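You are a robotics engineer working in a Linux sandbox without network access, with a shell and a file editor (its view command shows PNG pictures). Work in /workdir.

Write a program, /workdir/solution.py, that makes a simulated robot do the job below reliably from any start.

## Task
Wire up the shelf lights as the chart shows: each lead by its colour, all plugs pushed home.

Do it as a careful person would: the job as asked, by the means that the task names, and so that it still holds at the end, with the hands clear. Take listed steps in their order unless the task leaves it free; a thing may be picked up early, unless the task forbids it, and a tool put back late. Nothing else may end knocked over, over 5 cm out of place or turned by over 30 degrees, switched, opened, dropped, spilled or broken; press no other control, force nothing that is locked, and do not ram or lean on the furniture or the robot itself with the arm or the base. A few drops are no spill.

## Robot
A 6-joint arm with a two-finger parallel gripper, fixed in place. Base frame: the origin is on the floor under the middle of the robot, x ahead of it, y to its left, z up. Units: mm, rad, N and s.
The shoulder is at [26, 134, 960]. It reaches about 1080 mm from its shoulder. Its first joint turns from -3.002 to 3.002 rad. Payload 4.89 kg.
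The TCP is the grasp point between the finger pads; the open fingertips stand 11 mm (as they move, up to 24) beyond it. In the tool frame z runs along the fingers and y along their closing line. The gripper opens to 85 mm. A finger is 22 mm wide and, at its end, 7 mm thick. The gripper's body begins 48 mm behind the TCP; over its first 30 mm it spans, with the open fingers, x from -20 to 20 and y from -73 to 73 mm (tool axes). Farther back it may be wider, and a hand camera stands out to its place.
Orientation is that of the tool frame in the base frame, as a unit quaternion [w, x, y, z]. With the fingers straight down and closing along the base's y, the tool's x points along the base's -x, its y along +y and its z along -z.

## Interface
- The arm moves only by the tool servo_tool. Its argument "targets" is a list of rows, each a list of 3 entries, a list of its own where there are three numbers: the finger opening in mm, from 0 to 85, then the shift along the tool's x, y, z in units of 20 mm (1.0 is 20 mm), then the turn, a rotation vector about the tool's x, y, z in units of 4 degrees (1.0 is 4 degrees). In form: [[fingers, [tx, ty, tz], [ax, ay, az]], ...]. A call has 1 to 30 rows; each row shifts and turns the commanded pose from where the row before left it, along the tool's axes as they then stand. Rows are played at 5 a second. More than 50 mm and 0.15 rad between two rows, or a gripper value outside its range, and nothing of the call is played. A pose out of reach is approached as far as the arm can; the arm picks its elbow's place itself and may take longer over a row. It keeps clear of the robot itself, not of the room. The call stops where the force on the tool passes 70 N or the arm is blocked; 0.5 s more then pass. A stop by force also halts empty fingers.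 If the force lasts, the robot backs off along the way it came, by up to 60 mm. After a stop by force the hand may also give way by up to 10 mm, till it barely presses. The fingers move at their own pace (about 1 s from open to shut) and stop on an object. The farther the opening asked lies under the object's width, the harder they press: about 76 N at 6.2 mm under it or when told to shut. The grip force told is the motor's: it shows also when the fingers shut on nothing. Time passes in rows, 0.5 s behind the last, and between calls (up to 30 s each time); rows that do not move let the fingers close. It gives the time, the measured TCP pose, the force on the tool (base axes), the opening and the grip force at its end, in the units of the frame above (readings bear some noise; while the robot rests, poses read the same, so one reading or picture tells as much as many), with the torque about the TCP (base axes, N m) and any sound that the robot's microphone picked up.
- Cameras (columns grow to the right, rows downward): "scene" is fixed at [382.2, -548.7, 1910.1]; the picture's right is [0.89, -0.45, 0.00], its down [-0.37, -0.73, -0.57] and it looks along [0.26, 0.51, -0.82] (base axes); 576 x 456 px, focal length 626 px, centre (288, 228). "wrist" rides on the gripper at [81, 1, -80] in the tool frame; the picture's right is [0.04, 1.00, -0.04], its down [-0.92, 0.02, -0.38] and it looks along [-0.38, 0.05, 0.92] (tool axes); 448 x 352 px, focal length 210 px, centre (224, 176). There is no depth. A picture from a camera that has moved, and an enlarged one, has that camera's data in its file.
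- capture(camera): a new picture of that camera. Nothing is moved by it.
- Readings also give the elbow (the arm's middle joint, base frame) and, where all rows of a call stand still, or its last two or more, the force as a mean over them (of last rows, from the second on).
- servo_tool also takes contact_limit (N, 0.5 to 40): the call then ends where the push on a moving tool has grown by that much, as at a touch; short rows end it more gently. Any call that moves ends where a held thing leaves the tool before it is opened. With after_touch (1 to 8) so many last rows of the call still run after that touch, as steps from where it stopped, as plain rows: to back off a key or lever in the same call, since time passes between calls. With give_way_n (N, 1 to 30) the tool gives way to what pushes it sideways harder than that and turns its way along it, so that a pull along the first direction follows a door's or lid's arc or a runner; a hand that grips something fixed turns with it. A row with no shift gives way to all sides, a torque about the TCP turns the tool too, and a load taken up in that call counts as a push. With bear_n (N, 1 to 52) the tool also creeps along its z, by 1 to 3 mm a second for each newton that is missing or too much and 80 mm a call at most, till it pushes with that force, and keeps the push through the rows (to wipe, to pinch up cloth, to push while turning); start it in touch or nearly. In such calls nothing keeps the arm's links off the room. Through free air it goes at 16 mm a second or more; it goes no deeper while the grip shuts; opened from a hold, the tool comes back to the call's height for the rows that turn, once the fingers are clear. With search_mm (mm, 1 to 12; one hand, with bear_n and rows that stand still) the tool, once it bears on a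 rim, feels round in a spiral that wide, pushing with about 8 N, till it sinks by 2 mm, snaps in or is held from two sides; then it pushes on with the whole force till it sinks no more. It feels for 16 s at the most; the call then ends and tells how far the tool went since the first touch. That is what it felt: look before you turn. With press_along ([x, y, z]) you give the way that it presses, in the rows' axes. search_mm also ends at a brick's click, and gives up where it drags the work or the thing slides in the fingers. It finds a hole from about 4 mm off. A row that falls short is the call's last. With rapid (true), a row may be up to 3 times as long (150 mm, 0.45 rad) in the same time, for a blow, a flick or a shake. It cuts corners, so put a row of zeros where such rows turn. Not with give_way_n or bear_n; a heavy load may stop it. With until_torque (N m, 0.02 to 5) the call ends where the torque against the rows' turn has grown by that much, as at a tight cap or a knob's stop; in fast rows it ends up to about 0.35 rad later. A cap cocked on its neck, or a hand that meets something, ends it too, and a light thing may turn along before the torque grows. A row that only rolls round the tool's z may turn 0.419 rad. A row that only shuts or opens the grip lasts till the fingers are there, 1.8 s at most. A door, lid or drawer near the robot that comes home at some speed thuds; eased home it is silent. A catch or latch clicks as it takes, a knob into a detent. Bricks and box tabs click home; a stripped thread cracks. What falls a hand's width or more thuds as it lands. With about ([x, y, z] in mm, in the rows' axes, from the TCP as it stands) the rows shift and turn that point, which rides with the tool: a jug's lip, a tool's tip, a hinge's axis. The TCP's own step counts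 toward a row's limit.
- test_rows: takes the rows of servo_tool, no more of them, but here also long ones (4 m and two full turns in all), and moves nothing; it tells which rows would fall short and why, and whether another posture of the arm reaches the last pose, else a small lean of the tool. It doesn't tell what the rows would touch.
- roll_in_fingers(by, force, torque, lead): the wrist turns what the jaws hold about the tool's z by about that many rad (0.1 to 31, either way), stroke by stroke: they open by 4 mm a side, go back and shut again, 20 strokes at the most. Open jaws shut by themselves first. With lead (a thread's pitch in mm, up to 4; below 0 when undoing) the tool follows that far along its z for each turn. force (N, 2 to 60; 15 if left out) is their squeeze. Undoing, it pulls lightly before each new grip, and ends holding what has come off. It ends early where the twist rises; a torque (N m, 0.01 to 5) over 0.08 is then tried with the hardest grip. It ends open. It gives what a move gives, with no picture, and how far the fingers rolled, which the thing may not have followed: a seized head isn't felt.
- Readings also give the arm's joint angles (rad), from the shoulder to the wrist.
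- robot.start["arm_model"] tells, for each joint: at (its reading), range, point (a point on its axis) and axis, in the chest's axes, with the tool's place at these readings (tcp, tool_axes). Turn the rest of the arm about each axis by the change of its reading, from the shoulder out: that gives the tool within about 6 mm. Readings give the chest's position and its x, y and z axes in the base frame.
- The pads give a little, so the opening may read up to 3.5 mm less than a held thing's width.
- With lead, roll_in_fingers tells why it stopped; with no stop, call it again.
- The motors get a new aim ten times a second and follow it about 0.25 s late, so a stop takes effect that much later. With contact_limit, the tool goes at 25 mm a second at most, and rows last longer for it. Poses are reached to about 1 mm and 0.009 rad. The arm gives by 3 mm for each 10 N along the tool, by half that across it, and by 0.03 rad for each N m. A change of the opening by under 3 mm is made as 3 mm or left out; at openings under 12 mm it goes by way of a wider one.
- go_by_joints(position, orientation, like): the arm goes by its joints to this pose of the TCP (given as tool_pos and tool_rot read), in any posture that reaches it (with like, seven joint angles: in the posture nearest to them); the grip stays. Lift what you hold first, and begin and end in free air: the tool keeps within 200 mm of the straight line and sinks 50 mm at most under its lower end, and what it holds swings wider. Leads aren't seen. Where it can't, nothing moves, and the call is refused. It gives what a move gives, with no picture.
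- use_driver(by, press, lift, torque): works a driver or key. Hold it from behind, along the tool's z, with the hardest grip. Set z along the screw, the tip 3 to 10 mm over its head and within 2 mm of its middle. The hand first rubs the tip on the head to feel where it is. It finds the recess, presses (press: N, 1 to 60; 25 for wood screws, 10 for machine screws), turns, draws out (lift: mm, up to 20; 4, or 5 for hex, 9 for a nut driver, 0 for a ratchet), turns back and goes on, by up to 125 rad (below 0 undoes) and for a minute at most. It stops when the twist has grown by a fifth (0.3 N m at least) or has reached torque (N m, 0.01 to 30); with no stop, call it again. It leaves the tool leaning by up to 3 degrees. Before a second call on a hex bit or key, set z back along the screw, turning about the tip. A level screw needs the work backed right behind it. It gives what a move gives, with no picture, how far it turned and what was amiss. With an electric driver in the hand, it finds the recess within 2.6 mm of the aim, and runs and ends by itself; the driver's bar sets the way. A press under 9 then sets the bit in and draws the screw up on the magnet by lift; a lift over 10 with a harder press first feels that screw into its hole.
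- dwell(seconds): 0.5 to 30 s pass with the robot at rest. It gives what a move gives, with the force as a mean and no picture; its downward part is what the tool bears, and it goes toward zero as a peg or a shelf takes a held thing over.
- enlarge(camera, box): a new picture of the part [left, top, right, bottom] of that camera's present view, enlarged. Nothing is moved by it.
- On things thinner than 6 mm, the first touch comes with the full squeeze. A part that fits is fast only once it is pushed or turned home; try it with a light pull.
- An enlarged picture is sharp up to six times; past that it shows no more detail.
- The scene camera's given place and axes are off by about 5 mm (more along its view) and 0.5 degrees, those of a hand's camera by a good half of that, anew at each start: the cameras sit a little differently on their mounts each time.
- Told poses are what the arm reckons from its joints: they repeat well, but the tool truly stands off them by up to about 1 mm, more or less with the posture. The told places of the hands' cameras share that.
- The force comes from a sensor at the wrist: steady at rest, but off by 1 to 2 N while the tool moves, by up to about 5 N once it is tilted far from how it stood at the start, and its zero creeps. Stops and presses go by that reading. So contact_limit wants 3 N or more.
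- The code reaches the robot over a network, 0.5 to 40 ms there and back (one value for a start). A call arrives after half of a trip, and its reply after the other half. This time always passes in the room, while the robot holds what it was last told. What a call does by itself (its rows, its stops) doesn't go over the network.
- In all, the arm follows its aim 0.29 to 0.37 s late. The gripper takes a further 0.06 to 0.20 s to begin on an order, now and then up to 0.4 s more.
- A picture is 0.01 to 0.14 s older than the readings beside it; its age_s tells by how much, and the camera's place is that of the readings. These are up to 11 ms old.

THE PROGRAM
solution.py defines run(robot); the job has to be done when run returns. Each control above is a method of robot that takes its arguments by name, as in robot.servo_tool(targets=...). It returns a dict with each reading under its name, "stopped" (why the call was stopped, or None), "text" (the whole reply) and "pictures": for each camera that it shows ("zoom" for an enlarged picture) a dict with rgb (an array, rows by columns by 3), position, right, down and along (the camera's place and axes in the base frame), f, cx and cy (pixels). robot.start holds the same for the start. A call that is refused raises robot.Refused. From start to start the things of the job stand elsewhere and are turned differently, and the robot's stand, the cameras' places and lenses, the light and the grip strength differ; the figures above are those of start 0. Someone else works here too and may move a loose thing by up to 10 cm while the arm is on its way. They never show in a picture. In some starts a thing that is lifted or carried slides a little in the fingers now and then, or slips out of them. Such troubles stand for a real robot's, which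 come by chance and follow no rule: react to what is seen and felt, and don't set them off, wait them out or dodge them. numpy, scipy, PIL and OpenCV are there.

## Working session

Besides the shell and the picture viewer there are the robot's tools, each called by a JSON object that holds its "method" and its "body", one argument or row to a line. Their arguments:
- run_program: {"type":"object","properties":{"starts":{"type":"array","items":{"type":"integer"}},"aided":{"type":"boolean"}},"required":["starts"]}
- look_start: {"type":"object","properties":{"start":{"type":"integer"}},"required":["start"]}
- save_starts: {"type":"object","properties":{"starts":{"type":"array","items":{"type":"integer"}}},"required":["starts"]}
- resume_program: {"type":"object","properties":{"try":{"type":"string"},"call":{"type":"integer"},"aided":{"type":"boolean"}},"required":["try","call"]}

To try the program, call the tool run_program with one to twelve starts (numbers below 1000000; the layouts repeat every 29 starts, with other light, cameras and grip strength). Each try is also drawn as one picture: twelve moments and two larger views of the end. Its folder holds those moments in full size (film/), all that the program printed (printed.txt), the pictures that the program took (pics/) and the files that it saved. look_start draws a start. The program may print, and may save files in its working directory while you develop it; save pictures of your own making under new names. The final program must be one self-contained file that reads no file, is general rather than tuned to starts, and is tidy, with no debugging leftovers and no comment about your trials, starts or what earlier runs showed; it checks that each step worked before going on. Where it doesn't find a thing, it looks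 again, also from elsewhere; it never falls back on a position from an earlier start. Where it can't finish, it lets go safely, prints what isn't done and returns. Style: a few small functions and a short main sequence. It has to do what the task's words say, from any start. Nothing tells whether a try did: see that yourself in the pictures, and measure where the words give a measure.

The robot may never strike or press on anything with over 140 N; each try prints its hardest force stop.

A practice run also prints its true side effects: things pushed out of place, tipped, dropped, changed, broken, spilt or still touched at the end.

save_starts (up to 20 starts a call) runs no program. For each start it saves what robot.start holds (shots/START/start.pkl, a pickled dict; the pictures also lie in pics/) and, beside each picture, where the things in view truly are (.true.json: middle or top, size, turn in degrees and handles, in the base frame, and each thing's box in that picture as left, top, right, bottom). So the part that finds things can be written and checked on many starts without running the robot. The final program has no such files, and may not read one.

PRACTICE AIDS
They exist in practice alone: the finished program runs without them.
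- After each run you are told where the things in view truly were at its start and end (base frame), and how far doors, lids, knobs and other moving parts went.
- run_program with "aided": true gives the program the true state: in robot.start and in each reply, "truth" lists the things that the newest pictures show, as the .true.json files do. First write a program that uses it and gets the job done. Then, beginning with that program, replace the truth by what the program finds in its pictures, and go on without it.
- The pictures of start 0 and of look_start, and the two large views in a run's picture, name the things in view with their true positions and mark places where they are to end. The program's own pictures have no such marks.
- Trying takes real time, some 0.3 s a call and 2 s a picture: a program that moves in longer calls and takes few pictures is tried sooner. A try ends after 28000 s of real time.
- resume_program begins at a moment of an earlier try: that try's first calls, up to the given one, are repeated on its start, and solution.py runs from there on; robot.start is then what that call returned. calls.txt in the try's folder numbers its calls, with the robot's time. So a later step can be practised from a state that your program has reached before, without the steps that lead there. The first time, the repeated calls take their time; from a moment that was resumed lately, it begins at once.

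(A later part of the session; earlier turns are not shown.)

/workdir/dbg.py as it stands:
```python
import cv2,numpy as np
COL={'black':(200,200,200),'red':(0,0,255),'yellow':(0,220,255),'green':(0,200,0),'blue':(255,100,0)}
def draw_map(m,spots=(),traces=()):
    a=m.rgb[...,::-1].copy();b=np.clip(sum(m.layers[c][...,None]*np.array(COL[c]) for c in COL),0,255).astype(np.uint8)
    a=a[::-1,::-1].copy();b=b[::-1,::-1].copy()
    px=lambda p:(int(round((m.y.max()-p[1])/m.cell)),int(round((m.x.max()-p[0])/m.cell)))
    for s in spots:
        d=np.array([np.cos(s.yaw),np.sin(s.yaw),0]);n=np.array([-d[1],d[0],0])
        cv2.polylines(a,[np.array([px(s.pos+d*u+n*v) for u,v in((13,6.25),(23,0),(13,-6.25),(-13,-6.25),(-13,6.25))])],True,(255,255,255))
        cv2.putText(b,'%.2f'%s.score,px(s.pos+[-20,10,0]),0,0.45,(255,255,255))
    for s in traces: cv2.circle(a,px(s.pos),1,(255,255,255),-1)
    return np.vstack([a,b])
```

```bash
cd /workdir && ls && ls runs | tail -20 && wc -l src/*.py && cat build.sh && cat runs/009_start0/log.txt | head -150
```

```text
build.sh
dbg.py
lib0.py
mont.py
pics
runs
shots
solution.py
src
st.py
start0
t1.py
t2.py
t3.py
t4.py
t5.py
t6.py
v
003_start0
004_start0
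005_start0
007_start12
007_start15
007_start17
007_start20
007_start3
007_start5
007_start6
007_start9
008_start1
008_start15
008_start17
008_start2
008_start4
008_start7
009_start0
  122 src/a_base.py
  148 src/b_survey.py
  143 src/c_see.py
  204 src/d_plan.py
  214 src/e_act.py
   33 src/z_dev.py
  864 total
#!/bin/bash
cd /workdir
if [ "$1" = final ]; then cat src/[a-e]_*.py | grep -v '#DEV' > solution.py; else cat src/[a-e]_*.py dbg.py src/z_dev.py > solution.py; fi
python3 -c "import solution"

BA [-0.7 -0.1  2.5 -0.8 -1.6  2.5] [3 3 4 7 4 4 4 3 3 3] 0 0.06628313226826765 [1.6 3.8 0.4]
   [call 66 t 49  ['out of reach, approached as far as the arm can: row 2 (row 2: joint 3 at its end (1 is at the shoulder); short by 21.0 mm and 0.017 rad)'] F [-0.6, -0.2, 0.4] w 20.0]
   [call 67 t 50  ['out of reach, approached as far as the arm can: row 5 (row 5: joint 3 at its end (1 is at the shoulder); short by 4.0 mm and 0.0 rad)'] F [-0.5, -1.0, 0.4] w 20.0]
   [call 68 t 52  ['out of reach, approached as far as the arm can: row 5 (row 5: joint 3 at its end (1 is at the shoulder); short by 4.0 mm and 0.0 rad)'] F [0.1, -1.0, 0.7] w 20.0]
   [call 69 t 53  ['out of reach, approached as far as the arm can: row 4 (row 4: joint 3 at its end (1 is at the shoulder); short by 4.0 mm and 0.0 rad)'] F [-0.3, -0.4, 0.2] w 20.0]
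   [call 70 t 55  ['out of reach, approached as far as the arm can: row 4 (row 4: joint 3 at its end (1 is at the shoulder); short by 4.0 mm and 0.0 rad)'] F [-0.2, -0.4, 0.0] w 20.0]
table 161.0 edge -210.0
0 t 64.8 ('black', array([-149.,  181.,    5.]), 1.49, 0.0, True, 0.0)
   recheck (array([-148.1,  182.4,    6.2]), array([1.5, 0. , 0. ]), 0.88, True)
   touch 0.1 off [-0.1  0.2  0.1] width 12.5
   tail aim [-210. -300.    5.] -inf end -26.0
   push 24 snap True off [0.  0.3 0.4] [-2.6 -0.7  0.9] 12.5
   seat 0 [-2.  -0.5  0. ] -0.01 0.88
1 t 130.4 ('black', array([-196.,  488.,    5.]), 4.27, 0.0, True, 0.0)
   recheck (array([-196.5,  487.2,    6.2]), array([4.3, 0. , 0. ]), 0.89, True)
   touch 0.0 off [0.2 0.6 0.1] width 12.5
   push 24 snap True off [ 1.   0.4 -0.1] [-2.4 -1.2  0.1] 12.5
   seat 1 [-0.   1.2  0. ] 0.04 0.87
2 t 182.5 ('red', array([-45., 178.,   5.]), 1.05, 48.0, False, 1.8)
   recheck (array([-45.4, 179.4,   2.2]), array([1., 0., 0.]), 1.0, False)
   touch 0.1 off [-0.5 -0.   0.2] width 1.3
   aside [-105.   80.   16.] 1.03
3 t 217.9 ('red', array([-81., 120.,   5.]), 1.0, 0.0, True, 0.0)
   recheck (array([-81.4, 121.5,   6.2]), array([1., 0., 0.]), 0.99, True)
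   touch 0.1 off [ 0.1 -0.   0.1] width 12.5
   tail aim [-103.  289.    5.] 38.0 end 563.0
   push 24 snap True off [0.4 0.1 0.1] [-1.1 -0.4 -0.2] 12.5
   seat 2 [-1.9  1.5  0. ] 0.06 0.91
4 t 284.8 ('red', array([-174.,  343.,    5.]), 4.48, 0.0, True, 0.0)
   recheck (array([-173.7,  341.2,    6.2]), array([4.5, 0. , 0. ]), 0.99, True)
   touch -0.1 off [-0.2 -0.  -0. ] width 12.5
   push 24 snap True off [ 1.1  0.4 -0. ] [-3.5  0.3  0.8] 12.5
   seat 3 [-1.  0.  0.] 0.0 0.99
5 t 336.4 ('blue', array([-149.,  375.,    5.]), 3.86, 0.0, True, 0.7)
   recheck (array([-149. ,  375.8,    6.2]), array([3.9, 0. , 0. ]), 0.99, True)
   touch 3.7 off [ 0.5 -0.1  3.8] width 12.5
   aside [-105.  350.   30.] 3.86
6 t 374.3 ('blue', array([-104.,  346.,    5.]), 3.97, 0.0, True, 0.0)
   recheck (array([-104.1,  346. ,    6.2]), array([4., 0., 0.]), 0.99, True)
   touch -0.3 off [-0.1 -0.  -0.1] width 12.5
   tail aim [-101.  357.    5.] 34.0 end -77.0
   push 24 snap True off [ 1.3  0.4 -1.6] [-1.3 -0.9 -0.8] 12.5
   seat 9 [-1.  0.  0.] 0.0 0.99
7 t 443.0 ('blue', array([-166.,  346.,    5.]), 1.49, 0.0, True, 0.7)
   recheck (array([-165.3,  346.8,    6.2]), array([1.5, 0. , 0. ]), 0.99, True)
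   touch 3.2 off [0.6 0.1 3.3] width 12.5
   aside [-105.  350.   30.] 1.48
8 t 477.7 ('blue', array([-106.,  349.,    5.]), 1.46, 0.0, True, 0.0)
   recheck (array([-106. ,  349.8,    6.2]), array([1.5, 0. , 0. ]), 0.99, True)
   touch -0.2 off [ 0.   0.2 -0.1] width 12.7
   push 24 snap True off [ 0.4  0.5 -0.3] [-3.8 -0.7 -0.3] 12.5
   seat 6 [-0.5  0.   0. ] 0.0 0.99
9 t 525.5 ('green', array([-23.,  97.,   5.]), 5.28, 0.0, False, 1.5)
   recheck None
   FAILED
10 t 540.6 ('green', array([-44., 129.,   5.]), 5.32, 42.0, False, 1.8)
   recheck (array([-46.3, 133.2,   2.2]), array([5.3, 0. , 0. ]), 1.0, False)
   touch -0.1 off [-0.3  0.6 -0. ] width 2.3
   aside [-95. 190.  16.] -0.86
11 t 574.8 ('green', array([-62., 152.,   5.]), 5.43, 0.0, True, 0.0)
   recheck (array([-63.1, 152.5,   6.2]), array([5.5, 0. , 0. ]), 0.99, True)
   touch 0.1 off [0.8 0.  0.2] width 12.5
   tail aim [-153.  441.    5.] 37.0 end 47.0
   push 24 snap True off [0.9 0.5 0.1] [-2.6  0.2  2.5] 12.5
   seat 8 [-0.6  0.3  0. ] 0.01 0.99
12 t 632.2 ('green', array([-101.,  397.,    5.]), 1.68, 42.0, False, 1.8)
   recheck (array([-100.9,  402.7,    2.2]), array([1.7, 0. , 0. ]), 1.0, False)
   touch 0.0 off [-0.2  0.1  0.1] width 1.6
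   aside [-95. 360.  16.] 1.71
13 t 666.9 ('green', array([-90., 396.,   5.]), 1.23, 0.0, True, 0.1)
   recheck (array([-89.6, 397.2,   6.2]), array([1.2, 0. , 0. ]), 0.99, True)
   touch -0.1 off [ 0.3  0.2 -0. ] width 12.5
   push 24 snap True off [0.6 0.5 0.1] [-4.3 -0.6  2.6] 12.5
   seat 5 [-1.  0.  0.] 0.0 0.99
14 t 714.6 ('yellow', array([-62., 359.,   5.]), 4.74, 48.0, False, 1.8)
   recheck None
   FAILED
15 t 731.5 ('yellow', array([-62., 389.,   5.]), 4.73, 78.0, False, 2.0)
   recheck (array([-60.5, 391.1,   2.2]), array([4.7, 0. , 0. ]), 1.0, False)
   touch 0.0 off [ 0.6 -0.   0.1] width 2.9
   aside [-95. 480.  16.] -1.2
16 t 767.0 ('yellow', array([-80., 400.,   5.]), 4.89, 0.0, True, 0.0)
   recheck (array([-80.1, 399.7,   6.2]), array([4.9, 0. , 0. ]), 0.99, True)
   touch -0.0 off [-0.2 -0.2 -0. ] width 12.5
   tail aim [-153.  473.    5.] 36.0 end 119.0
   push 24 snap True off [ 0.8  0.4 -2.4] [-2.1 -0.5 -3.2] 12.5
   seat 7 [-1.  0.  0.] 0.0 0.99
17 t 830.2 ('yellow', array([-155.,  468.,    5.]), 1.41, 0.0, True, 0.0)
   recheck (array([-153.7,  468.7,    6.2]), array([1.4, 0. , 0. ]), 0.97, True)
   touch 0.1 off [ 0.2 -0.2  0.1] width 12.7
   push 24 snap True off [ 0.5  0.5 -0.1] [-1.5 -0.9 -1.2] 12.5
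   seat 4 [-1.4  0.   0. ] 0.0 0.98
   seat 0 [-1.5  1.5  0. ] 0.07 0.86
   seat 1 [-1.1  1.2  0. ] 0.04 0.9
   seat 2 [-1.6 -0.4  0. ] -0.04 0.91
   seat 3 [-0.8  0.   0. ] -0.02 0.99
   seat 4 [-0.9  0.   0. ] 0.0 0.98
   seat 5 [-1.  0.  0.] 0.0 0.99
   seat 6 [-0.5  0.   0. ] 0.03 0.99
   seat 7 [-1.  0.  0.] -0.02 0.98
   seat 8 [-0.5  0.   0. ] 0.0 0.99
   seat 9 [-1.   0.5  0. ] 0.0 0.99
All ten plugs are home.
```

```bash
cd /workdir && cat src/a_base.py src/b_survey.py
```

```text
"""Wire the shelf lights: find the sockets, then pick up each plug and push it home."""
from dataclasses import dataclass, replace

import cv2
import numpy as np
from scipy import ndimage
from scipy.optimize import least_squares
from scipy.spatial.transform import Rotation

UP = np.array([0.0, 0.0, 1.0])


def unit(v):
    return v / np.linalg.norm(v, axis=-1, keepdims=True)


def heading(yaw):
    return np.array([np.cos(yaw), np.sin(yaw), 0.0])


def wrap(angle, near=0.0):
    return near + (angle - near + np.pi) % (2 * np.pi) - np.pi


def tool_axes(angles):
    """Fingers down, facing along yaw, rolled about that heading and pitched forward."""
    yaw, pitch, roll = angles
    return Rotation.from_euler("ZXY", [yaw, roll, -pitch]).as_matrix() * [-1, 1, -1]


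class Arm:
    """Moves the tool in a level frame of choice; orientations are (yaw, pitch, roll)."""

    def __init__(self, robot):
        self.robot, self.opening, self.reply = robot, 85.0, robot.start
        self.shoulder = np.add(robot.start["chest position"], robot.start["arm_model"]["point"][0])
        self.set_frame(np.zeros(3), 0.0)

    def set_frame(self, origin, yaw):
        self.origin, self.frame = origin, Rotation.from_euler("z", yaw).as_matrix()
        self.note(self.reply)

    def note(self, reply):
        self.reply, self.width = reply, reply["grip_width"]
        self.pos = (reply["tool_pos"] - self.origin) @ self.frame
        self.force = reply["wrist_force"] @ self.frame
        self.axes = self.frame.T @ Rotation.from_quat(np.roll(reply["tool_rot"], -1)).as_matrix()
        yaw, roll, pitch = Rotation.from_matrix(self.axes * [-1, 1, -1]).as_euler("ZXY")
        self.angles = self.unwound(self.pos, (yaw, -pitch, roll))

    def posture(self, pos, angles):
        """For a pose: the arm's bearing, its stretch and the cosine of its last joint's angle."""
        axes = tool_axes(angles)
        wrist = pos - 242 * axes[:, 2] - (self.shoulder - self.origin) @ self.frame
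        bearing = np.arctan2(wrist[1], wrist[0]) - np.arcsin(min(1, 134 / np.hypot(*wrist[:2])))
        across = heading(bearing + np.pi / 2)
        link = unit(np.cross(axes[:, 2], across))
        return bearing, np.linalg.norm(wrist - 100 * link - 134 * across), -axes[:, 0] @ link

    def reaches(self, pos, angles):
        _, stretch, twist = self.posture(pos, angles)
        return 200 < stretch < 803 and twist > np.cos(2.9)

    def unwound(self, pos, angles):
        return np.array([wrap(angles[0], self.posture(pos, angles)[0]), *angles[1:]])

    def rows(self, pos, angles, step, turn):
        shift, twist = pos - self.pos, self.unwound(pos, angles) - self.angles
        count = int(max(np.linalg.norm(shift) / step, np.linalg.norm(twist) / turn)) + 1
        axes = [tool_axes(self.angles + twist * i / count) for i in range(count + 1)]
        return [[self.opening, list(a.T @ shift / count / 20),
                 list(Rotation.from_matrix(a.T @ b).as_rotvec(degrees=True) / 4)]
                for a, b in zip(axes, axes[1:])]

    def move(self, pos, angles=None, step=40.0, rest=2, **options):
        """Go straight to the pose; False if something stopped the move."""
        rows = self.rows(pos, self.angles if angles is None else angles, step, 0.11)
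        rows += [[self.opening, [0, 0, 0], [0, 0, 0]]] * rest
        for i in range(0, len(rows), 30):
            self.note(self.robot.servo_tool(targets=rows[i:i + 30], **options))
            if self.reply["stopped"]:
                return False
        return True

    def grip(self, opening):
        self.opening = float(opening)
        self.move(self.pos)


@dataclass
class View:
    """A wrist picture; the columns of axes are its right, down and along."""
    rgb: np.ndarray
    pos: np.ndarray
    axes: np.ndarray
    f: float
    centre: np.ndarray

    def corrected(self, error):
        return replace(self, pos=self.pos + self.axes @ error[:3],
                       axes=self.axes @ Rotation.from_rotvec(error[3:] / 1000).as_matrix())

    def in_frame(self, origin, frame):
        return replace(self, pos=(self.pos - origin) @ frame, axes=frame.T @ self.axes)

    def project(self, points):
        local = (points - self.pos) @ self.axes
        return self.centre + self.f * local[..., :2] / np.maximum(local[..., 2:], 1)

    def on_level(self, pixels, z):
        ray = (pixels - self.centre) / self.f @ self.axes[:, :2].T + self.axes[:, 2]
        return self.pos + ray * (z - self.pos[2]) / ray[..., 2:]

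    def sample(self, points, image=None):
        return cv2.remap(self.rgb if image is None else image, self.project(points).astype(np.float32), None,
                         cv2.INTER_LINEAR, borderMode=cv2.BORDER_REPLICATE)


def view_of(picture):
    axes = np.column_stack([picture[name] for name in ("right", "down", "along")])
    return View(picture["rgb"], np.array(picture["position"]), axes, picture["f"],
                np.array([picture["cx"], picture["cy"]]) - 0.5)


class Camera:
    def __init__(self, robot, arm):
        self.robot, self.arm, self.error = robot, arm, np.zeros(6)
        self.mount = view_of(robot.start["pictures"]["wrist"]).in_frame(arm.pos, arm.axes)
        self.size = np.array(self.mount.rgb.shape[1::-1])

    def aim(self, target, distance, *choices):
        """Put the target amid what the fingers leave free, in the first orientation that is in reach."""
        sight = self.mount.pos + distance * np.array([-0.2, 0, 0.98])
        poses = [(target - tool_axes(angles) @ sight, angles) for angles in choices]
        self.arm.move(*next((pose for pose in poses if self.arm.reaches(*pose)), poses[-1]))

    def pixels(self, points):
        return self.mount.corrected(self.error).project((points - self.arm.pos) @ self.arm.axes)

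    def zoom(self, pixel, times):
        half = self.size / 2 / times
        pixel = np.clip(pixel, half, self.size - half)
        box = [int(round(v)) for v in (*(pixel - half), *(pixel + half))]
        view = view_of(self.robot.enlarge(camera="wrist", box=box)["pictures"]["zoom"])
        return view.corrected(self.error).in_frame(self.arm.origin, self.arm.frame)

    def shows(self, view, points):
        """Which points lie in the picture and not behind the nearly shut fingers."""
        pixels, ray = view.project(points), (points - view.pos) @ self.arm.axes
        ahead, aside = -ray[..., 0] / ray[..., 2], np.abs(ray[..., 1] / ray[..., 2])
        return np.all((pixels > 0) & (pixels < self.size - 1), axis=-1) & (ahead < np.where(aside < 0.45, 0.56, 0.9))


# The sockets from the left: supply out, switch in and out, splitter in and 1 to 3, lamps 1 to 3.
SOCKET_SPACING = np.array([671.0, 582, 538, 446, 398, 356, 314, 200, 100, 0])


def log_grey(rgb, blur):
    return np.log(cv2.GaussianBlur(rgb.astype(np.float32).mean(axis=2), (0, 0), blur) + 10)


def dark_dots(view, z):
    """Lone dark dots, as points on the level z, and their contrast."""
    grey, contrast = log_grey(view.rgb, 1.2), 0
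    for radius in (6, 9):
        ring = cv2.circle(np.zeros((19, 19), np.uint8), (9, 9), radius, 1)
        low, high = cv2.erode(grey, ring), cv2.dilate(grey, ring)
        contrast = np.maximum(contrast, low - grey - 0.7 * (high - low))
    contrast = cv2.GaussianBlur(contrast, (0, 0), 1.5)
    rows, cols = np.nonzero((contrast == ndimage.maximum_filter(contrast, 11)) & (contrast > 0.05))
    return view.on_level(np.column_stack([cols, rows]), z), contrast[rows, cols]


def socket_row(views, z):
    """The sockets of the splitter and the lamps as they appear on the level z, or None."""
    dots, contrast = (np.concatenate(part) for part in zip(*(dark_dots(view, z) for view in views)))
    best, best_score = None, 0
    for first in dots:
        for last in dots:
            length = np.linalg.norm(first - last)
            if first[1] - last[1] < 0.7 * length or not 280 < length < 700:
                continue
            row = last + np.outer(SOCKET_SPACING[3:] / SOCKET_SPACING[3], first - last)
            gaps = np.linalg.norm(row[:, None] - dots, axis=2)
            hit = gaps.min(axis=1) < 0.012 * length
            score = contrast[gaps.argmin(axis=1)[hit]].sum()
            if hit.sum() >= 6 and score > best_score:
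                best, best_score = row, score
    return best


def sight_row(camera, target, distance, angles):
    camera.aim(target, distance, angles)
    row = camera.pixels(target)[1]
    views = [camera.zoom([column, row], 2) for column in (0, camera.size[0])]
    return views[0].pos, socket_row(views, target[2])


def find_sockets(robot, camera):
    """All sockets to a few millimetres, from two sightings that agree."""
    scene = view_of(robot.start["pictures"]["scene"])
    middle = scene.on_level(scene.centre, robot.start["chest position"][2] - 180)
    for shift in ((100, -70), (100, -200), (100, 60), (200, -100), (20, -100), (180, 40), (180, -240)):
        eye, row = sight_row(camera, middle + [*shift, 0], 370, (0, 0.65, 0))
        if row is None:
            continue
        yaw = np.arctan2(row[-1, 0] - row[0, 0], row[0, 1] - row[-1, 1])
        eye2, row2 = sight_row(camera, row[2], 340, (yaw - 0.4, 0.85, 0))
        if row2 is None:
            continue
        rays, rays2 = (row - eye) / (row - eye)[:, 2:], (row2 - eye2) / (row2 - eye2)[:, 2:]
        rise = np.sum((row2 - row) * (rays - rays2)) / np.sum((rays - rays2) ** 2)
        row, row2 = row + rise * rays, row2 + rise * rays2
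        if np.abs(row - row2).max() < 10:
            return row2[-1] + np.outer(SOCKET_SPACING / SOCKET_SPACING[3], row2[0] - row2[-1])
    return None


def socket_pixel(view, guess, left):
    """The pixel of the socket's round rim near the guess, or None."""
    steps = np.arange(-110, 111) * 0.125
    grid = guess + steps[None, :, None] * left + steps[:, None, None] * UP
    slope = np.array(np.gradient(log_grey(view.sample(grid), 1.2)))
    slope /= np.linalg.norm(slope, axis=0) + 0.015
    offset = np.mgrid[-32:33, -32:33]
    distance = np.linalg.norm(offset, axis=0) + 1e-9
    score = 0
    for radius in range(21, 28):
        ring = np.exp(-(distance - radius) ** 2 / 2)
        score = np.maximum(score, sum(cv2.filter2D(s, -1, o / distance * ring / ring.sum())
                                      for s, o in zip(slope, offset)))
    return view.project(grid.reshape(-1, 3)[score.argmax()]) if score.max() > 0.55 else None


def adjust(sightings, sockets):
    """Fit the camera's mounting error and the sockets, which lie in a level line, to the sightings."""
    def misfit(x):
        points = sockets + x[6:].reshape(-1, 3)
        forward = np.cross(unit(points[0] - points[-1]), UP)
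        spread = points - points.mean(axis=0)
        seen = [(view.corrected(x[:6]).project(points[i]) - pixel) * np.linalg.norm(points[i] - view.pos) / view.f
                for i, view, pixel in sightings]
        return np.concatenate([*seen, spread @ UP, spread @ forward, 0.08 * x[:3], 0.04 * x[3:6], 0.005 * x[6:]])

    fit = least_squares(misfit, np.zeros(6 + sockets.size), loss="soft_l1", f_scale=0.3)
    good = np.linalg.norm(fit.fun[:2 * len(sightings)].reshape(-1, 2), axis=1) < 1
    counts = np.bincount([s[0] for s, ok in zip(sightings, good) if ok], minlength=len(sockets))
    print('\nBA',fit.x[:6],counts,len(good)-good.sum(),np.median(abs(fit.fun[:2*len(good)])),abs(fit.x[6:]).reshape(-1,3).max(0)) #DEV
    return fit.x[:6], sockets + fit.x[6:].reshape(-1, 3), counts


def measure_sockets(camera, sockets):
    """Look at every socket from several sides; this also calibrates the camera."""
    left = unit(sockets[0] - sockets[-1])
    yaw = np.arctan2(-left[0], left[1])
    sightings = []
    for index, turn, pitch in ((4, 0, 0.85), (1, 0.5, 0.4), (1, 0, 0.85), (1, -0.4, 0.7), (4, -0.9, 0.35),
                               (5, 0, 0.25), (5, 0.9, 0.35), (8, -0.6, 0.5), (8, 0, 0.85), (9, 0.4, 0.5)):
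        camera.aim(sockets[index], 190, (yaw + turn, pitch, 0))
        for i, (socket, pixel) in enumerate(zip(sockets, camera.pixels(sockets))):
            if np.linalg.norm(socket - sockets[index]) < 170 and np.all((pixel > 12) & (pixel < camera.size - 12)):
                view = camera.zoom(pixel, 6)
                found = socket_pixel(view, socket, left)
                if found is not None:
                    sightings.append((i, view, found))
    error, sockets, counts = adjust(sightings, sockets)
    if counts.min() < 1 or counts.sum() < 18:
        return None
    camera.error = error
    return sockets
```

```bash
cd /workdir && cat src/c_see.py src/d_plan.py
```

```text
# From here on, places are in the bench frame: its origin is on the table under the socket of lamp 3,
# x points into the sockets and y runs to the left along the rail.
RAIL_ENDS = (-45, 762)
BOX_HEIGHT, SOCKET_HEIGHT = 58.0, 35.0
PLUG_RADIUS, BODY_HALF, PIN_LENGTH, CABLE = 6.25, 13.0, 9.5, 4.3
# The chart: each colour's two sockets in the order of plugging, and the lead's length from plug to plug.
LEADS = {"black": (0, 1), "red": (2, 3), "blue": (9, 6), "green": (8, 5), "yellow": (7, 4)}
LENGTHS = {"black": 282, "red": 282, "blue": 442, "green": 402, "yellow": 362}


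def patch(along, across, spacing=1.0):
    """Points that fill a rectangle and its mirror image across the x axis."""
    a, b = (np.linspace(*span, int((span[1] - span[0]) / spacing) + 1) for span in (along, across))
    return np.array([(x, side * y, 0) for x in a for y in b for side in (1, -1)])


def turned(points, yaw):
    return points @ Rotation.from_euler("z", yaw).as_matrix().T


def by_rail(points, margin):
    x, y = points[..., 0], points[..., 1]
    return (x > -margin) & (y > RAIL_ENDS[0] - margin) & (y < RAIL_ENDS[1] + margin)


def ramp(value, zero, one):
    return np.clip((value - zero) / (one - zero), 0, 1)


@dataclass
class Spot:
    """A plug's middle or a point of a cable, with the direction toward the lead's end."""
    pos: np.ndarray
    yaw: float
    score: float = 0.0


class Map:
    """How much each point of a level grid looks like each lead."""

    def __init__(self, low, high, z, cell):
        self.cell = cell
        self.grid = np.stack(np.broadcast_arrays(*np.mgrid[low[0]:high[0]:cell, low[1]:high[1]:cell], z), axis=-1)
        self.x, self.y = self.grid[..., 0], self.grid[..., 1]
        self.layers = {colour: np.zeros(self.x.shape, np.float32) for colour in LEADS}
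        self.range = np.full(self.x.shape, np.inf)
        self.rgb = np.zeros(self.grid.shape, np.uint8) #DEV

    def add(self, view, usable):
        if usable.sum() < 100:
            return
        rgb = view.sample(self.grid)
        distance = np.where(usable, np.linalg.norm(self.grid - view.pos, axis=2), np.inf)
        nearer = distance < self.range
        self.range[nearer] = distance[nearer]
        self.rgb[nearer] = rgb[nearer] #DEV
        rgb[~usable] = np.median(rgb[usable], axis=0)
        for colour, layer in colour_layers(rgb, self.cell).items():
            self.layers[colour][nearer] = layer[nearer]
        self.layers["black"][by_rail(self.grid, 12)] = 0  # the rail's shadow

    def read(self, layer, points):
        cells = (points[..., :2] - self.grid[0, 0, :2]) / self.cell
        return ndimage.map_coordinates(layer, np.moveaxis(cells, -1, 0), order=1)


def colour_layers(rgb, cell):
    """Tell the leads by their hue and by how they stand out from the table round them."""
    def tones(image):
        log = np.log(cv2.GaussianBlur(image.astype(np.float32), (0, 0), 0.7) + 8)
        return np.array([log[..., 0] - log[..., 1], log[..., 1] - log[..., 2], log.max(axis=2)])

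    def disc(size):
        return cv2.getStructuringElement(cv2.MORPH_ELLIPSE, (int(size / cell) | 1,) * 2)

    red, yellow, _ = own = tones(rgb)
    redder, yellower, lighter = own - tones(cv2.medianBlur(rgb, int(60 / cell) | 1))
    layers = {
        "red": ramp(redder, 0.12, 0.28) * ramp(red - yellow, 0, 0.15) * ramp(lighter + redder, -0.2, 0.1),
        "yellow": ramp(yellower, 0.12, 0.3) * ramp(yellow - red, 0, 0.15) * ramp(lighter + yellower, -0.05, 0.2)
        * ramp(red, -0.15, -0.07),
        "green": ramp(red, -0.08, -0.2) * ramp(redder, -0.12, -0.25) * ramp(yellow, -0.05, 0.05),
        "blue": ramp(red + yellow, -0.25, -0.45) * ramp(yellow, -0.05, -0.15),
    }
    coloured = cv2.dilate(np.maximum.reduce(list(layers.values())), disc(5))
    greyer = np.clip(-redder - yellower, -0.4, 0.4)
    layers["black"] = ramp(np.minimum(-lighter, 0.7) + 1.5 * greyer, 0.6, 0.9) * (1 - coloured)
    return {colour: cv2.morphologyEx(layer, cv2.MORPH_CLOSE, disc(7)) for colour, layer in layers.items()}


# Parts of an outline with their weights: the colour is expected in some and not in the others.
PLUG_OUTLINE = [(patch((-12.5, 12.5), (0.75, 5.75), 1.25), 0.8), (patch((-21, -14), (0.5, 2.5)), 0.1),
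                (patch((-34, -24), (0.5, 0.5)), 0.1), (patch((-12, 12), (7, 9), 2), -0.35),
                (patch((14, 18), (3.5, 6)), -0.15), (patch((-19, -15), (5, 6.5)), -0.1),
                (patch((16, 28), (0.5, 1.5)), -0.1)]
SEATED_OUTLINE = [(patch((-12.5, -1), (0.75, 5.75), 1.25), 0.7), (patch((-22.5, -14), (0.5, 2.5)), 0.3),
                  (patch((-12, -1), (7, 9), 2), -0.3), (patch((-20, -13.5), (5, 6.5)), -0.2),
                  (patch((-30, -23.5), (3, 4)), -0.1)]
CABLE_OUTLINE = [(patch((-12, 12), (0.5, 1.5)), 1.0), (patch((-12, 12), (3, 5)), -0.7)]


def fit_outline(seen, colour, outline, pos, yaws, reach):
    """The best place for the outline within reach of pos, from coarse to fine."""
    points = np.concatenate([part for part, _ in outline])
    weights = np.concatenate([np.full(len(part), weight / len(part)) for part, weight in outline])
    for spread in (0.14, 0.05, 0.02, 0):
        places = pos + patch((-reach, reach), (0, reach), reach / 2)
        scores = np.array([seen.read(seen.layers[colour], places[:, None] + turned(points, yaw)) @ weights
                           for yaw in yaws])
        i, j = np.unravel_index(scores.argmax(), scores.shape)
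        pos, yaws, reach = places[j], yaws[i] + np.linspace(-spread, spread, 5), reach / 2.5
    return Spot(pos, yaws[0], scores.max())


def find_plugs(seen, colour):
    """The plugs of this colour, the clearest first."""
    thick = cv2.GaussianBlur(seen.layers[colour], (0, 0), 5 / seen.cell)
    fits, plugs = [], []
    while thick.max() > 0.5 and len(fits) < 8:
        peak = seen.grid.reshape(-1, 3)[thick.argmax()]
        fits.append(fit_outline(seen, colour, PLUG_OUTLINE, peak, np.arange(24) * np.pi / 12, 6))
        thick[np.hypot(seen.x - peak[0], seen.y - peak[1]) < 22] = 0
    for plug in sorted(fits, key=lambda fit: -fit.score):
        if plug.score > 0.62 and all(np.linalg.norm(plug.pos - other.pos) > 35 for other in plugs):
            plugs.append(plug)
    return plugs


def trace_cable(seen, colour, plug):
    """Spots every 6 mm along the cable, from this plug's boot on."""
    spots, reach = [Spot(plug.pos - 24 * heading(plug.yaw), plug.yaw)], np.arange(2, 26, 2.0)
    bends = np.linspace(-0.5, 0.5, 21)
    while len(spots) * 6 < LENGTHS[colour] - 48:
        last = spots[-1]
        ways = np.array([heading(last.yaw + bend) for bend in bends])
        scores = seen.read(seen.layers[colour], last.pos - reach[:, None, None] * ways).mean(axis=0)
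        best = np.argmax(ndimage.gaussian_filter1d(scores, 1) - 0.3 * bends ** 2)
        if scores[best] < 0.15:
            break
        spots.append(Spot(last.pos - 6 * ways[best], last.yaw + bends[best], scores[best]))
    return spots


class Bench:
    """What is known of the job: the sockets, which of them are done, and where grips have failed."""

    def __init__(self, arm, camera, sockets):
        self.arm, self.camera, self.done, self.failed = arm, camera, set(), []
        left = sockets[0] - sockets[-1]
        arm.set_frame(np.array([*sockets[-1, :2], sockets[:, 2].mean() - SOCKET_HEIGHT]), np.arctan2(-left[0], left[1]))
        self.sockets = (sockets - arm.origin) @ arm.frame
        self.edge = self.find_edge()

    def look_down(self, target, distance, times, yaws=(0,)):
        self.camera.aim(target, distance, *((yaw, pitch, 0) for pitch in np.arange(-0.15, 0.7, 0.15) for yaw in yaws))
        return self.camera.zoom(self.camera.pixels(target), times)

    def find_edge(self):
        """The x of the table's front edge: the strongest line along the rail."""
        view = self.look_down(np.array([-200.0, 250, 0]), 330, 1.3)
        grid = Map((-290, 80), (-120, 420), 0, 1.0).grid
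        picture = np.log(view.sample(grid) + 10.0)
        change = np.linalg.norm(picture[6:] - picture[:-6], axis=2)
        return grid[3 + ndimage.gaussian_filter1d(np.percentile(change, 40, axis=1), 2).argmax(), 0, 0]

    def paint(self, seen, view):
        behind = seen.grid + (view.pos - seen.grid) * (BOX_HEIGHT - seen.grid[..., 2:]) / view.pos[2]
        free = (seen.x > self.edge + 3) & ~by_rail(seen.grid, 1) & ~by_rail(behind, 0)
        seen.add(view, free & self.camera.shows(view, seen.grid))

    def overview(self, misses=0):
        """A map of the table before the rail; after misses it is taken from other places."""
        seen = Map((self.edge, -300), (70, 915), 5, 1.0)
        stations = [-20, 215, 450, 690] if misses % 2 == 0 else [-170, 100, 330, 570, 740]
        for y in stations[::1 if self.arm.pos[1] < 330 else -1]:
            self.paint(seen, self.look_down(np.array([-125.0 + 20 * (misses % 3), y, 0]), 340, 1.45))
        return seen

    def close_up(self, pos, yaws):
        seen = Map(pos - 60, pos + 60, pos[2], 0.5)
        self.paint(seen, self.look_down(pos, 200, 2.4, yaws))
        return seen

    def open_sockets(self, colour):
        return [index for index in LEADS[colour] if index not in self.done]

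    def anchors(self, colour):
        return [self.sockets[index] for index in LEADS[colour] if index in self.done]


OPENING = 20.0
CARRY_HEIGHT = 50.0
PITCHES = (0, 0.12, 0.24, 0.36, 0.48)
FINGERTIPS = patch((-11, 11), (OPENING / 2, OPENING / 2 + 7), 1.75) + 24 * UP
# Points on the underside of the hand in the tool frame: fingertips, fingers, knuckles and camera.
HAND = np.concatenate([FINGERTIPS, patch((-11, 11), (23, 23), 2) + 14 * UP, patch((-20, 20), (0, 24), 8) - 14 * UP,
                       patch((-14, 14), (36, 36), 7) - 20 * UP, patch((-14, 14), (42, 42), 7) - 27 * UP,
                       patch((62, 110), (0, 24), 8) - 64 * UP])


@dataclass
class Grip:
    """A way to take a lead: at its plug, or at its cable so far behind the plug."""
    colour: str
    spot: Spot
    behind: float
    pos: np.ndarray
    angles: tuple
    firm: bool
    cost: float


def obstacle_heights(bench, seen, colour):
    """How high the other leads stand over each point of the map."""
    heights = np.zeros(seen.x.shape)
    for other in set(LEADS) - {colour}:
        layer = seen.layers[other]
        thick = ndimage.maximum_filter(cv2.GaussianBlur(layer, (0, 0), 4 / seen.cell), int(13 / seen.cell)) > 0.8
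        height = np.where(thick, 2 * PLUG_RADIUS, CABLE)
        for anchor in bench.anchors(other):
            height = np.maximum(height, np.interp(np.hypot(seen.x, seen.y - anchor[1]), (50, 130), (42, 0)))
        heights = np.maximum(heights, height * (layer > 0.6))
    return heights


def free_room(bench, seen, colour):
    """The distance from each point of the map to another lead, the rail or the table's edge."""
    others = np.maximum.reduce([layer for other, layer in seen.layers.items() if other != colour])
    taken = ndimage.binary_opening(others > 0.6) | by_rail(seen.grid, 35) | (seen.x < bench.edge + 20)
    return ndimage.distance_transform_edt(~taken & np.isfinite(seen.range)) * seen.cell


def grip_position(spot, angles):
    """The TCP's place with the fingertips on the table round the spot, clear of a plug's front."""
    axes, ahead = tool_axes(angles), heading(angles[0])
    tips = FINGERTIPS @ axes.T
    pos = spot.pos + ahead * (BODY_HALF - 3.5 - (tips @ ahead).max())
    upward = np.cross(ahead, axes[:, 1])
    return pos + upward * (-tips[:, 2].min() - pos[2]) / upward[2]


def socket_angles(bench, index, pitch):
    """The orientation in which a plug held at this pitch reaches the socket, or None."""
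    held = (grip_position(Spot(PLUG_RADIUS * UP, 0), (0, pitch, 0)) - PLUG_RADIUS * UP) @ tool_axes((0, pitch, 0))
    choices = [(0, pitch, roll) for roll in (0, 0.12, 0.24, 0.36)]
    return next((a for a in choices if bench.arm.reaches(bench.sockets[index] - [8, 0, 0] + tool_axes(a) @ held, a)), None)


def plan_grip(bench, seen, heights, colour, spot, behind=0.0):
    """The best way to take the lead at this spot, or None. Only a firm grip will do for plugging in."""
    if seen.read(heights, spot.pos + turned(patch((-14, 12), (0, 3)), spot.yaw)).mean() > 0.3:
        return None
    leans = [(pitch, roll) for pitch in PITCHES for roll in (0, 0.08, -0.08, 0.16, -0.16, 0.24, -0.24)]
    grips = []
    for flip in (0, np.pi):
        for pitch, roll in [(0, 0)] if behind else leans:
            angles = (spot.yaw + flip, pitch, roll)
            pos = grip_position(spot, angles)
            hand = pos + HAND @ tool_axes(angles).T
            tall = np.where(hand[:, 0] > 70, 300, BOX_HEIGHT) * by_rail(hand, 2)
            rest = (np.maximum(seen.read(heights, hand), tall) - hand[:, 2]).max()
            if rest + 17 * abs(roll) > (0.5 if behind else CABLE + 0.2) or not bench.arm.reaches(pos + 25 * UP, angles):
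                continue
            firm = not (behind or flip or abs(roll) > 0.1) and \
                socket_angles(bench, bench.open_sockets(colour)[0], pitch) is not None
            cost = (not firm) + 0.7 * (rest > 0.5) + 0.5 * pitch + 2 * abs(roll) + 0.05 * flip
            grips.append(Grip(colour, spot, behind, pos, angles, firm, cost))
    return min(grips, key=lambda grip: grip.cost, default=None)


def loose_ends(bench, seen, colour):
    """For each loose end, the nearer to its socket first: its plug if seen, and its cable from there on."""
    anchors = bench.anchors(colour)
    plugs = [plug for plug in find_plugs(seen, colour)
             if all(np.hypot(*(plug.pos - anchor)[:2]) > 40 for anchor in anchors)][:2 - len(anchors)]
    ends = [(plug, trace_cable(seen, colour, plug)) for plug in plugs]
    if anchors and not plugs:
        start = fit_outline(seen, colour, CABLE_OUTLINE, np.array([-35, anchors[0][1], 5]), np.linspace(-0.4, 0.4, 5), 14)
        ends = [(None, reverse(trace_cable(seen, colour, replace(start, pos=start.pos + 24 * heading(start.yaw)))))]
    elif len(plugs) == 1 and not anchors:
        ends.append((None, reverse(ends[0][1])))
    first, second = bench.sockets[list(LEADS[colour]), 1]
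    return sorted(ends, key=lambda end: end[1][0].pos[1] * (second - first))


def reverse(cable):
    return [replace(spot, yaw=spot.yaw + np.pi) for spot in cable[::-1]]


def lead_grips(bench, seen, colour):
    """All ways to take this lead now."""
    heights = obstacle_heights(bench, seen, colour)
    for rank, (plug, cable) in enumerate(loose_ends(bench, seen, colour)):
        spots = [(spot, 24.0 + 6 * i) for i, spot in enumerate(cable) if 2 < i < 36 and spot.score > 0.6]
        for spot, behind in spots + ([(plug, 0.0)] if plug else []):
            grip = spot.pos[0] > bench.edge + 8 and plan_grip(bench, seen, heights, colour, spot, behind)
            if grip:
                grip.cost += 2.2 * rank + (0.5 + behind / 150 if behind else 0)
                grip.cost += 1.2 * sum(np.linalg.norm(spot.pos - place) < 25 for place in bench.failed)
                yield grip


def choose_grip(bench, seen):
    """The next grip: a half-done lead comes first, then the chart's leads in their order."""
    colours = sorted((c for c in LEADS if bench.open_sockets(c)), key=lambda c: len(bench.open_sockets(c)))
    best = None
    for rank, colour in enumerate(colours):
        if best and best.cost < 3 * rank:
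            break
        grips = [replace(grip, cost=grip.cost + 3 * rank) for grip in lead_grips(bench, seen, colour)]
        best = min(grips + ([best] if best else []), key=lambda grip: grip.cost, default=None)
    return best


def drag_route(bench, seen, grip):
    """Places and yaws for a lead's first plug that leave its second one in free room."""
    first, second = bench.sockets[list(LEADS[grip.colour])]
    way, length = np.sign(first[1] - second[1]), LENGTHS[grip.colour]
    turning = seen.y + way * (length - 8)
    slack = length - 12 - np.hypot(seen.x, seen.y - first[1])
    score = np.minimum(free_room(bench, seen, grip.colour), 38) - 0.06 * slack
    score[(slack < 0) | (turning > bench.sockets[0, 1]) | (turning < -110)] = -np.inf
    best = np.unravel_index(score.argmax(), score.shape)
    lane, end = np.clip(seen.x[best], bench.edge + 50, -65), turning[best]
    start = grip.spot.pos[1] + way * min(80, 0.4 * way * (end - grip.spot.pos[1]))
    print('   tail aim', seen.grid[best], score[best].round(), 'end', end) #DEV
    return [(np.array([lane, y, CARRY_HEIGHT]), way * 1.1) for y in (start, end) if way * (y - grip.spot.pos[1]) > 0]


def clear_places(bench, seen, grip):
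    """Places and yaws to put the gripped spot down so that its plug lies free, the best first."""
    room, spot, options = free_room(bench, seen, grip.colour), grip.spot, []
    for place in seen.grid[25:int(-bench.edge) - 55:10, 200:-150:10].reshape(-1, 3):
        back = spot.pos - place
        travel = np.linalg.norm(back)
        if travel > 320 or any(np.linalg.norm(place - anchor) > LENGTHS[grip.colour] - grip.behind - 25
                               for anchor in bench.anchors(grip.colour)):
            continue
        for yaw in [np.arctan2(back[1], back[0])] if grip.behind else spot.yaw + np.linspace(-1, 1, 5):
            bend = abs(wrap(yaw - spot.yaw))
            if bend < 1.4 and travel > 0.8 * grip.behind:
                options.append((place, yaw, 0.06 * travel + 4 * bend))
    plugs = np.array([place + grip.behind * heading(yaw) for place, yaw, _ in options]).reshape(-1, 3)
    scores = np.minimum(seen.read(room, plugs), 32) - [cost for _, _, cost in options]
    return [options[i][:2] for i in np.argsort(-scores)]
```

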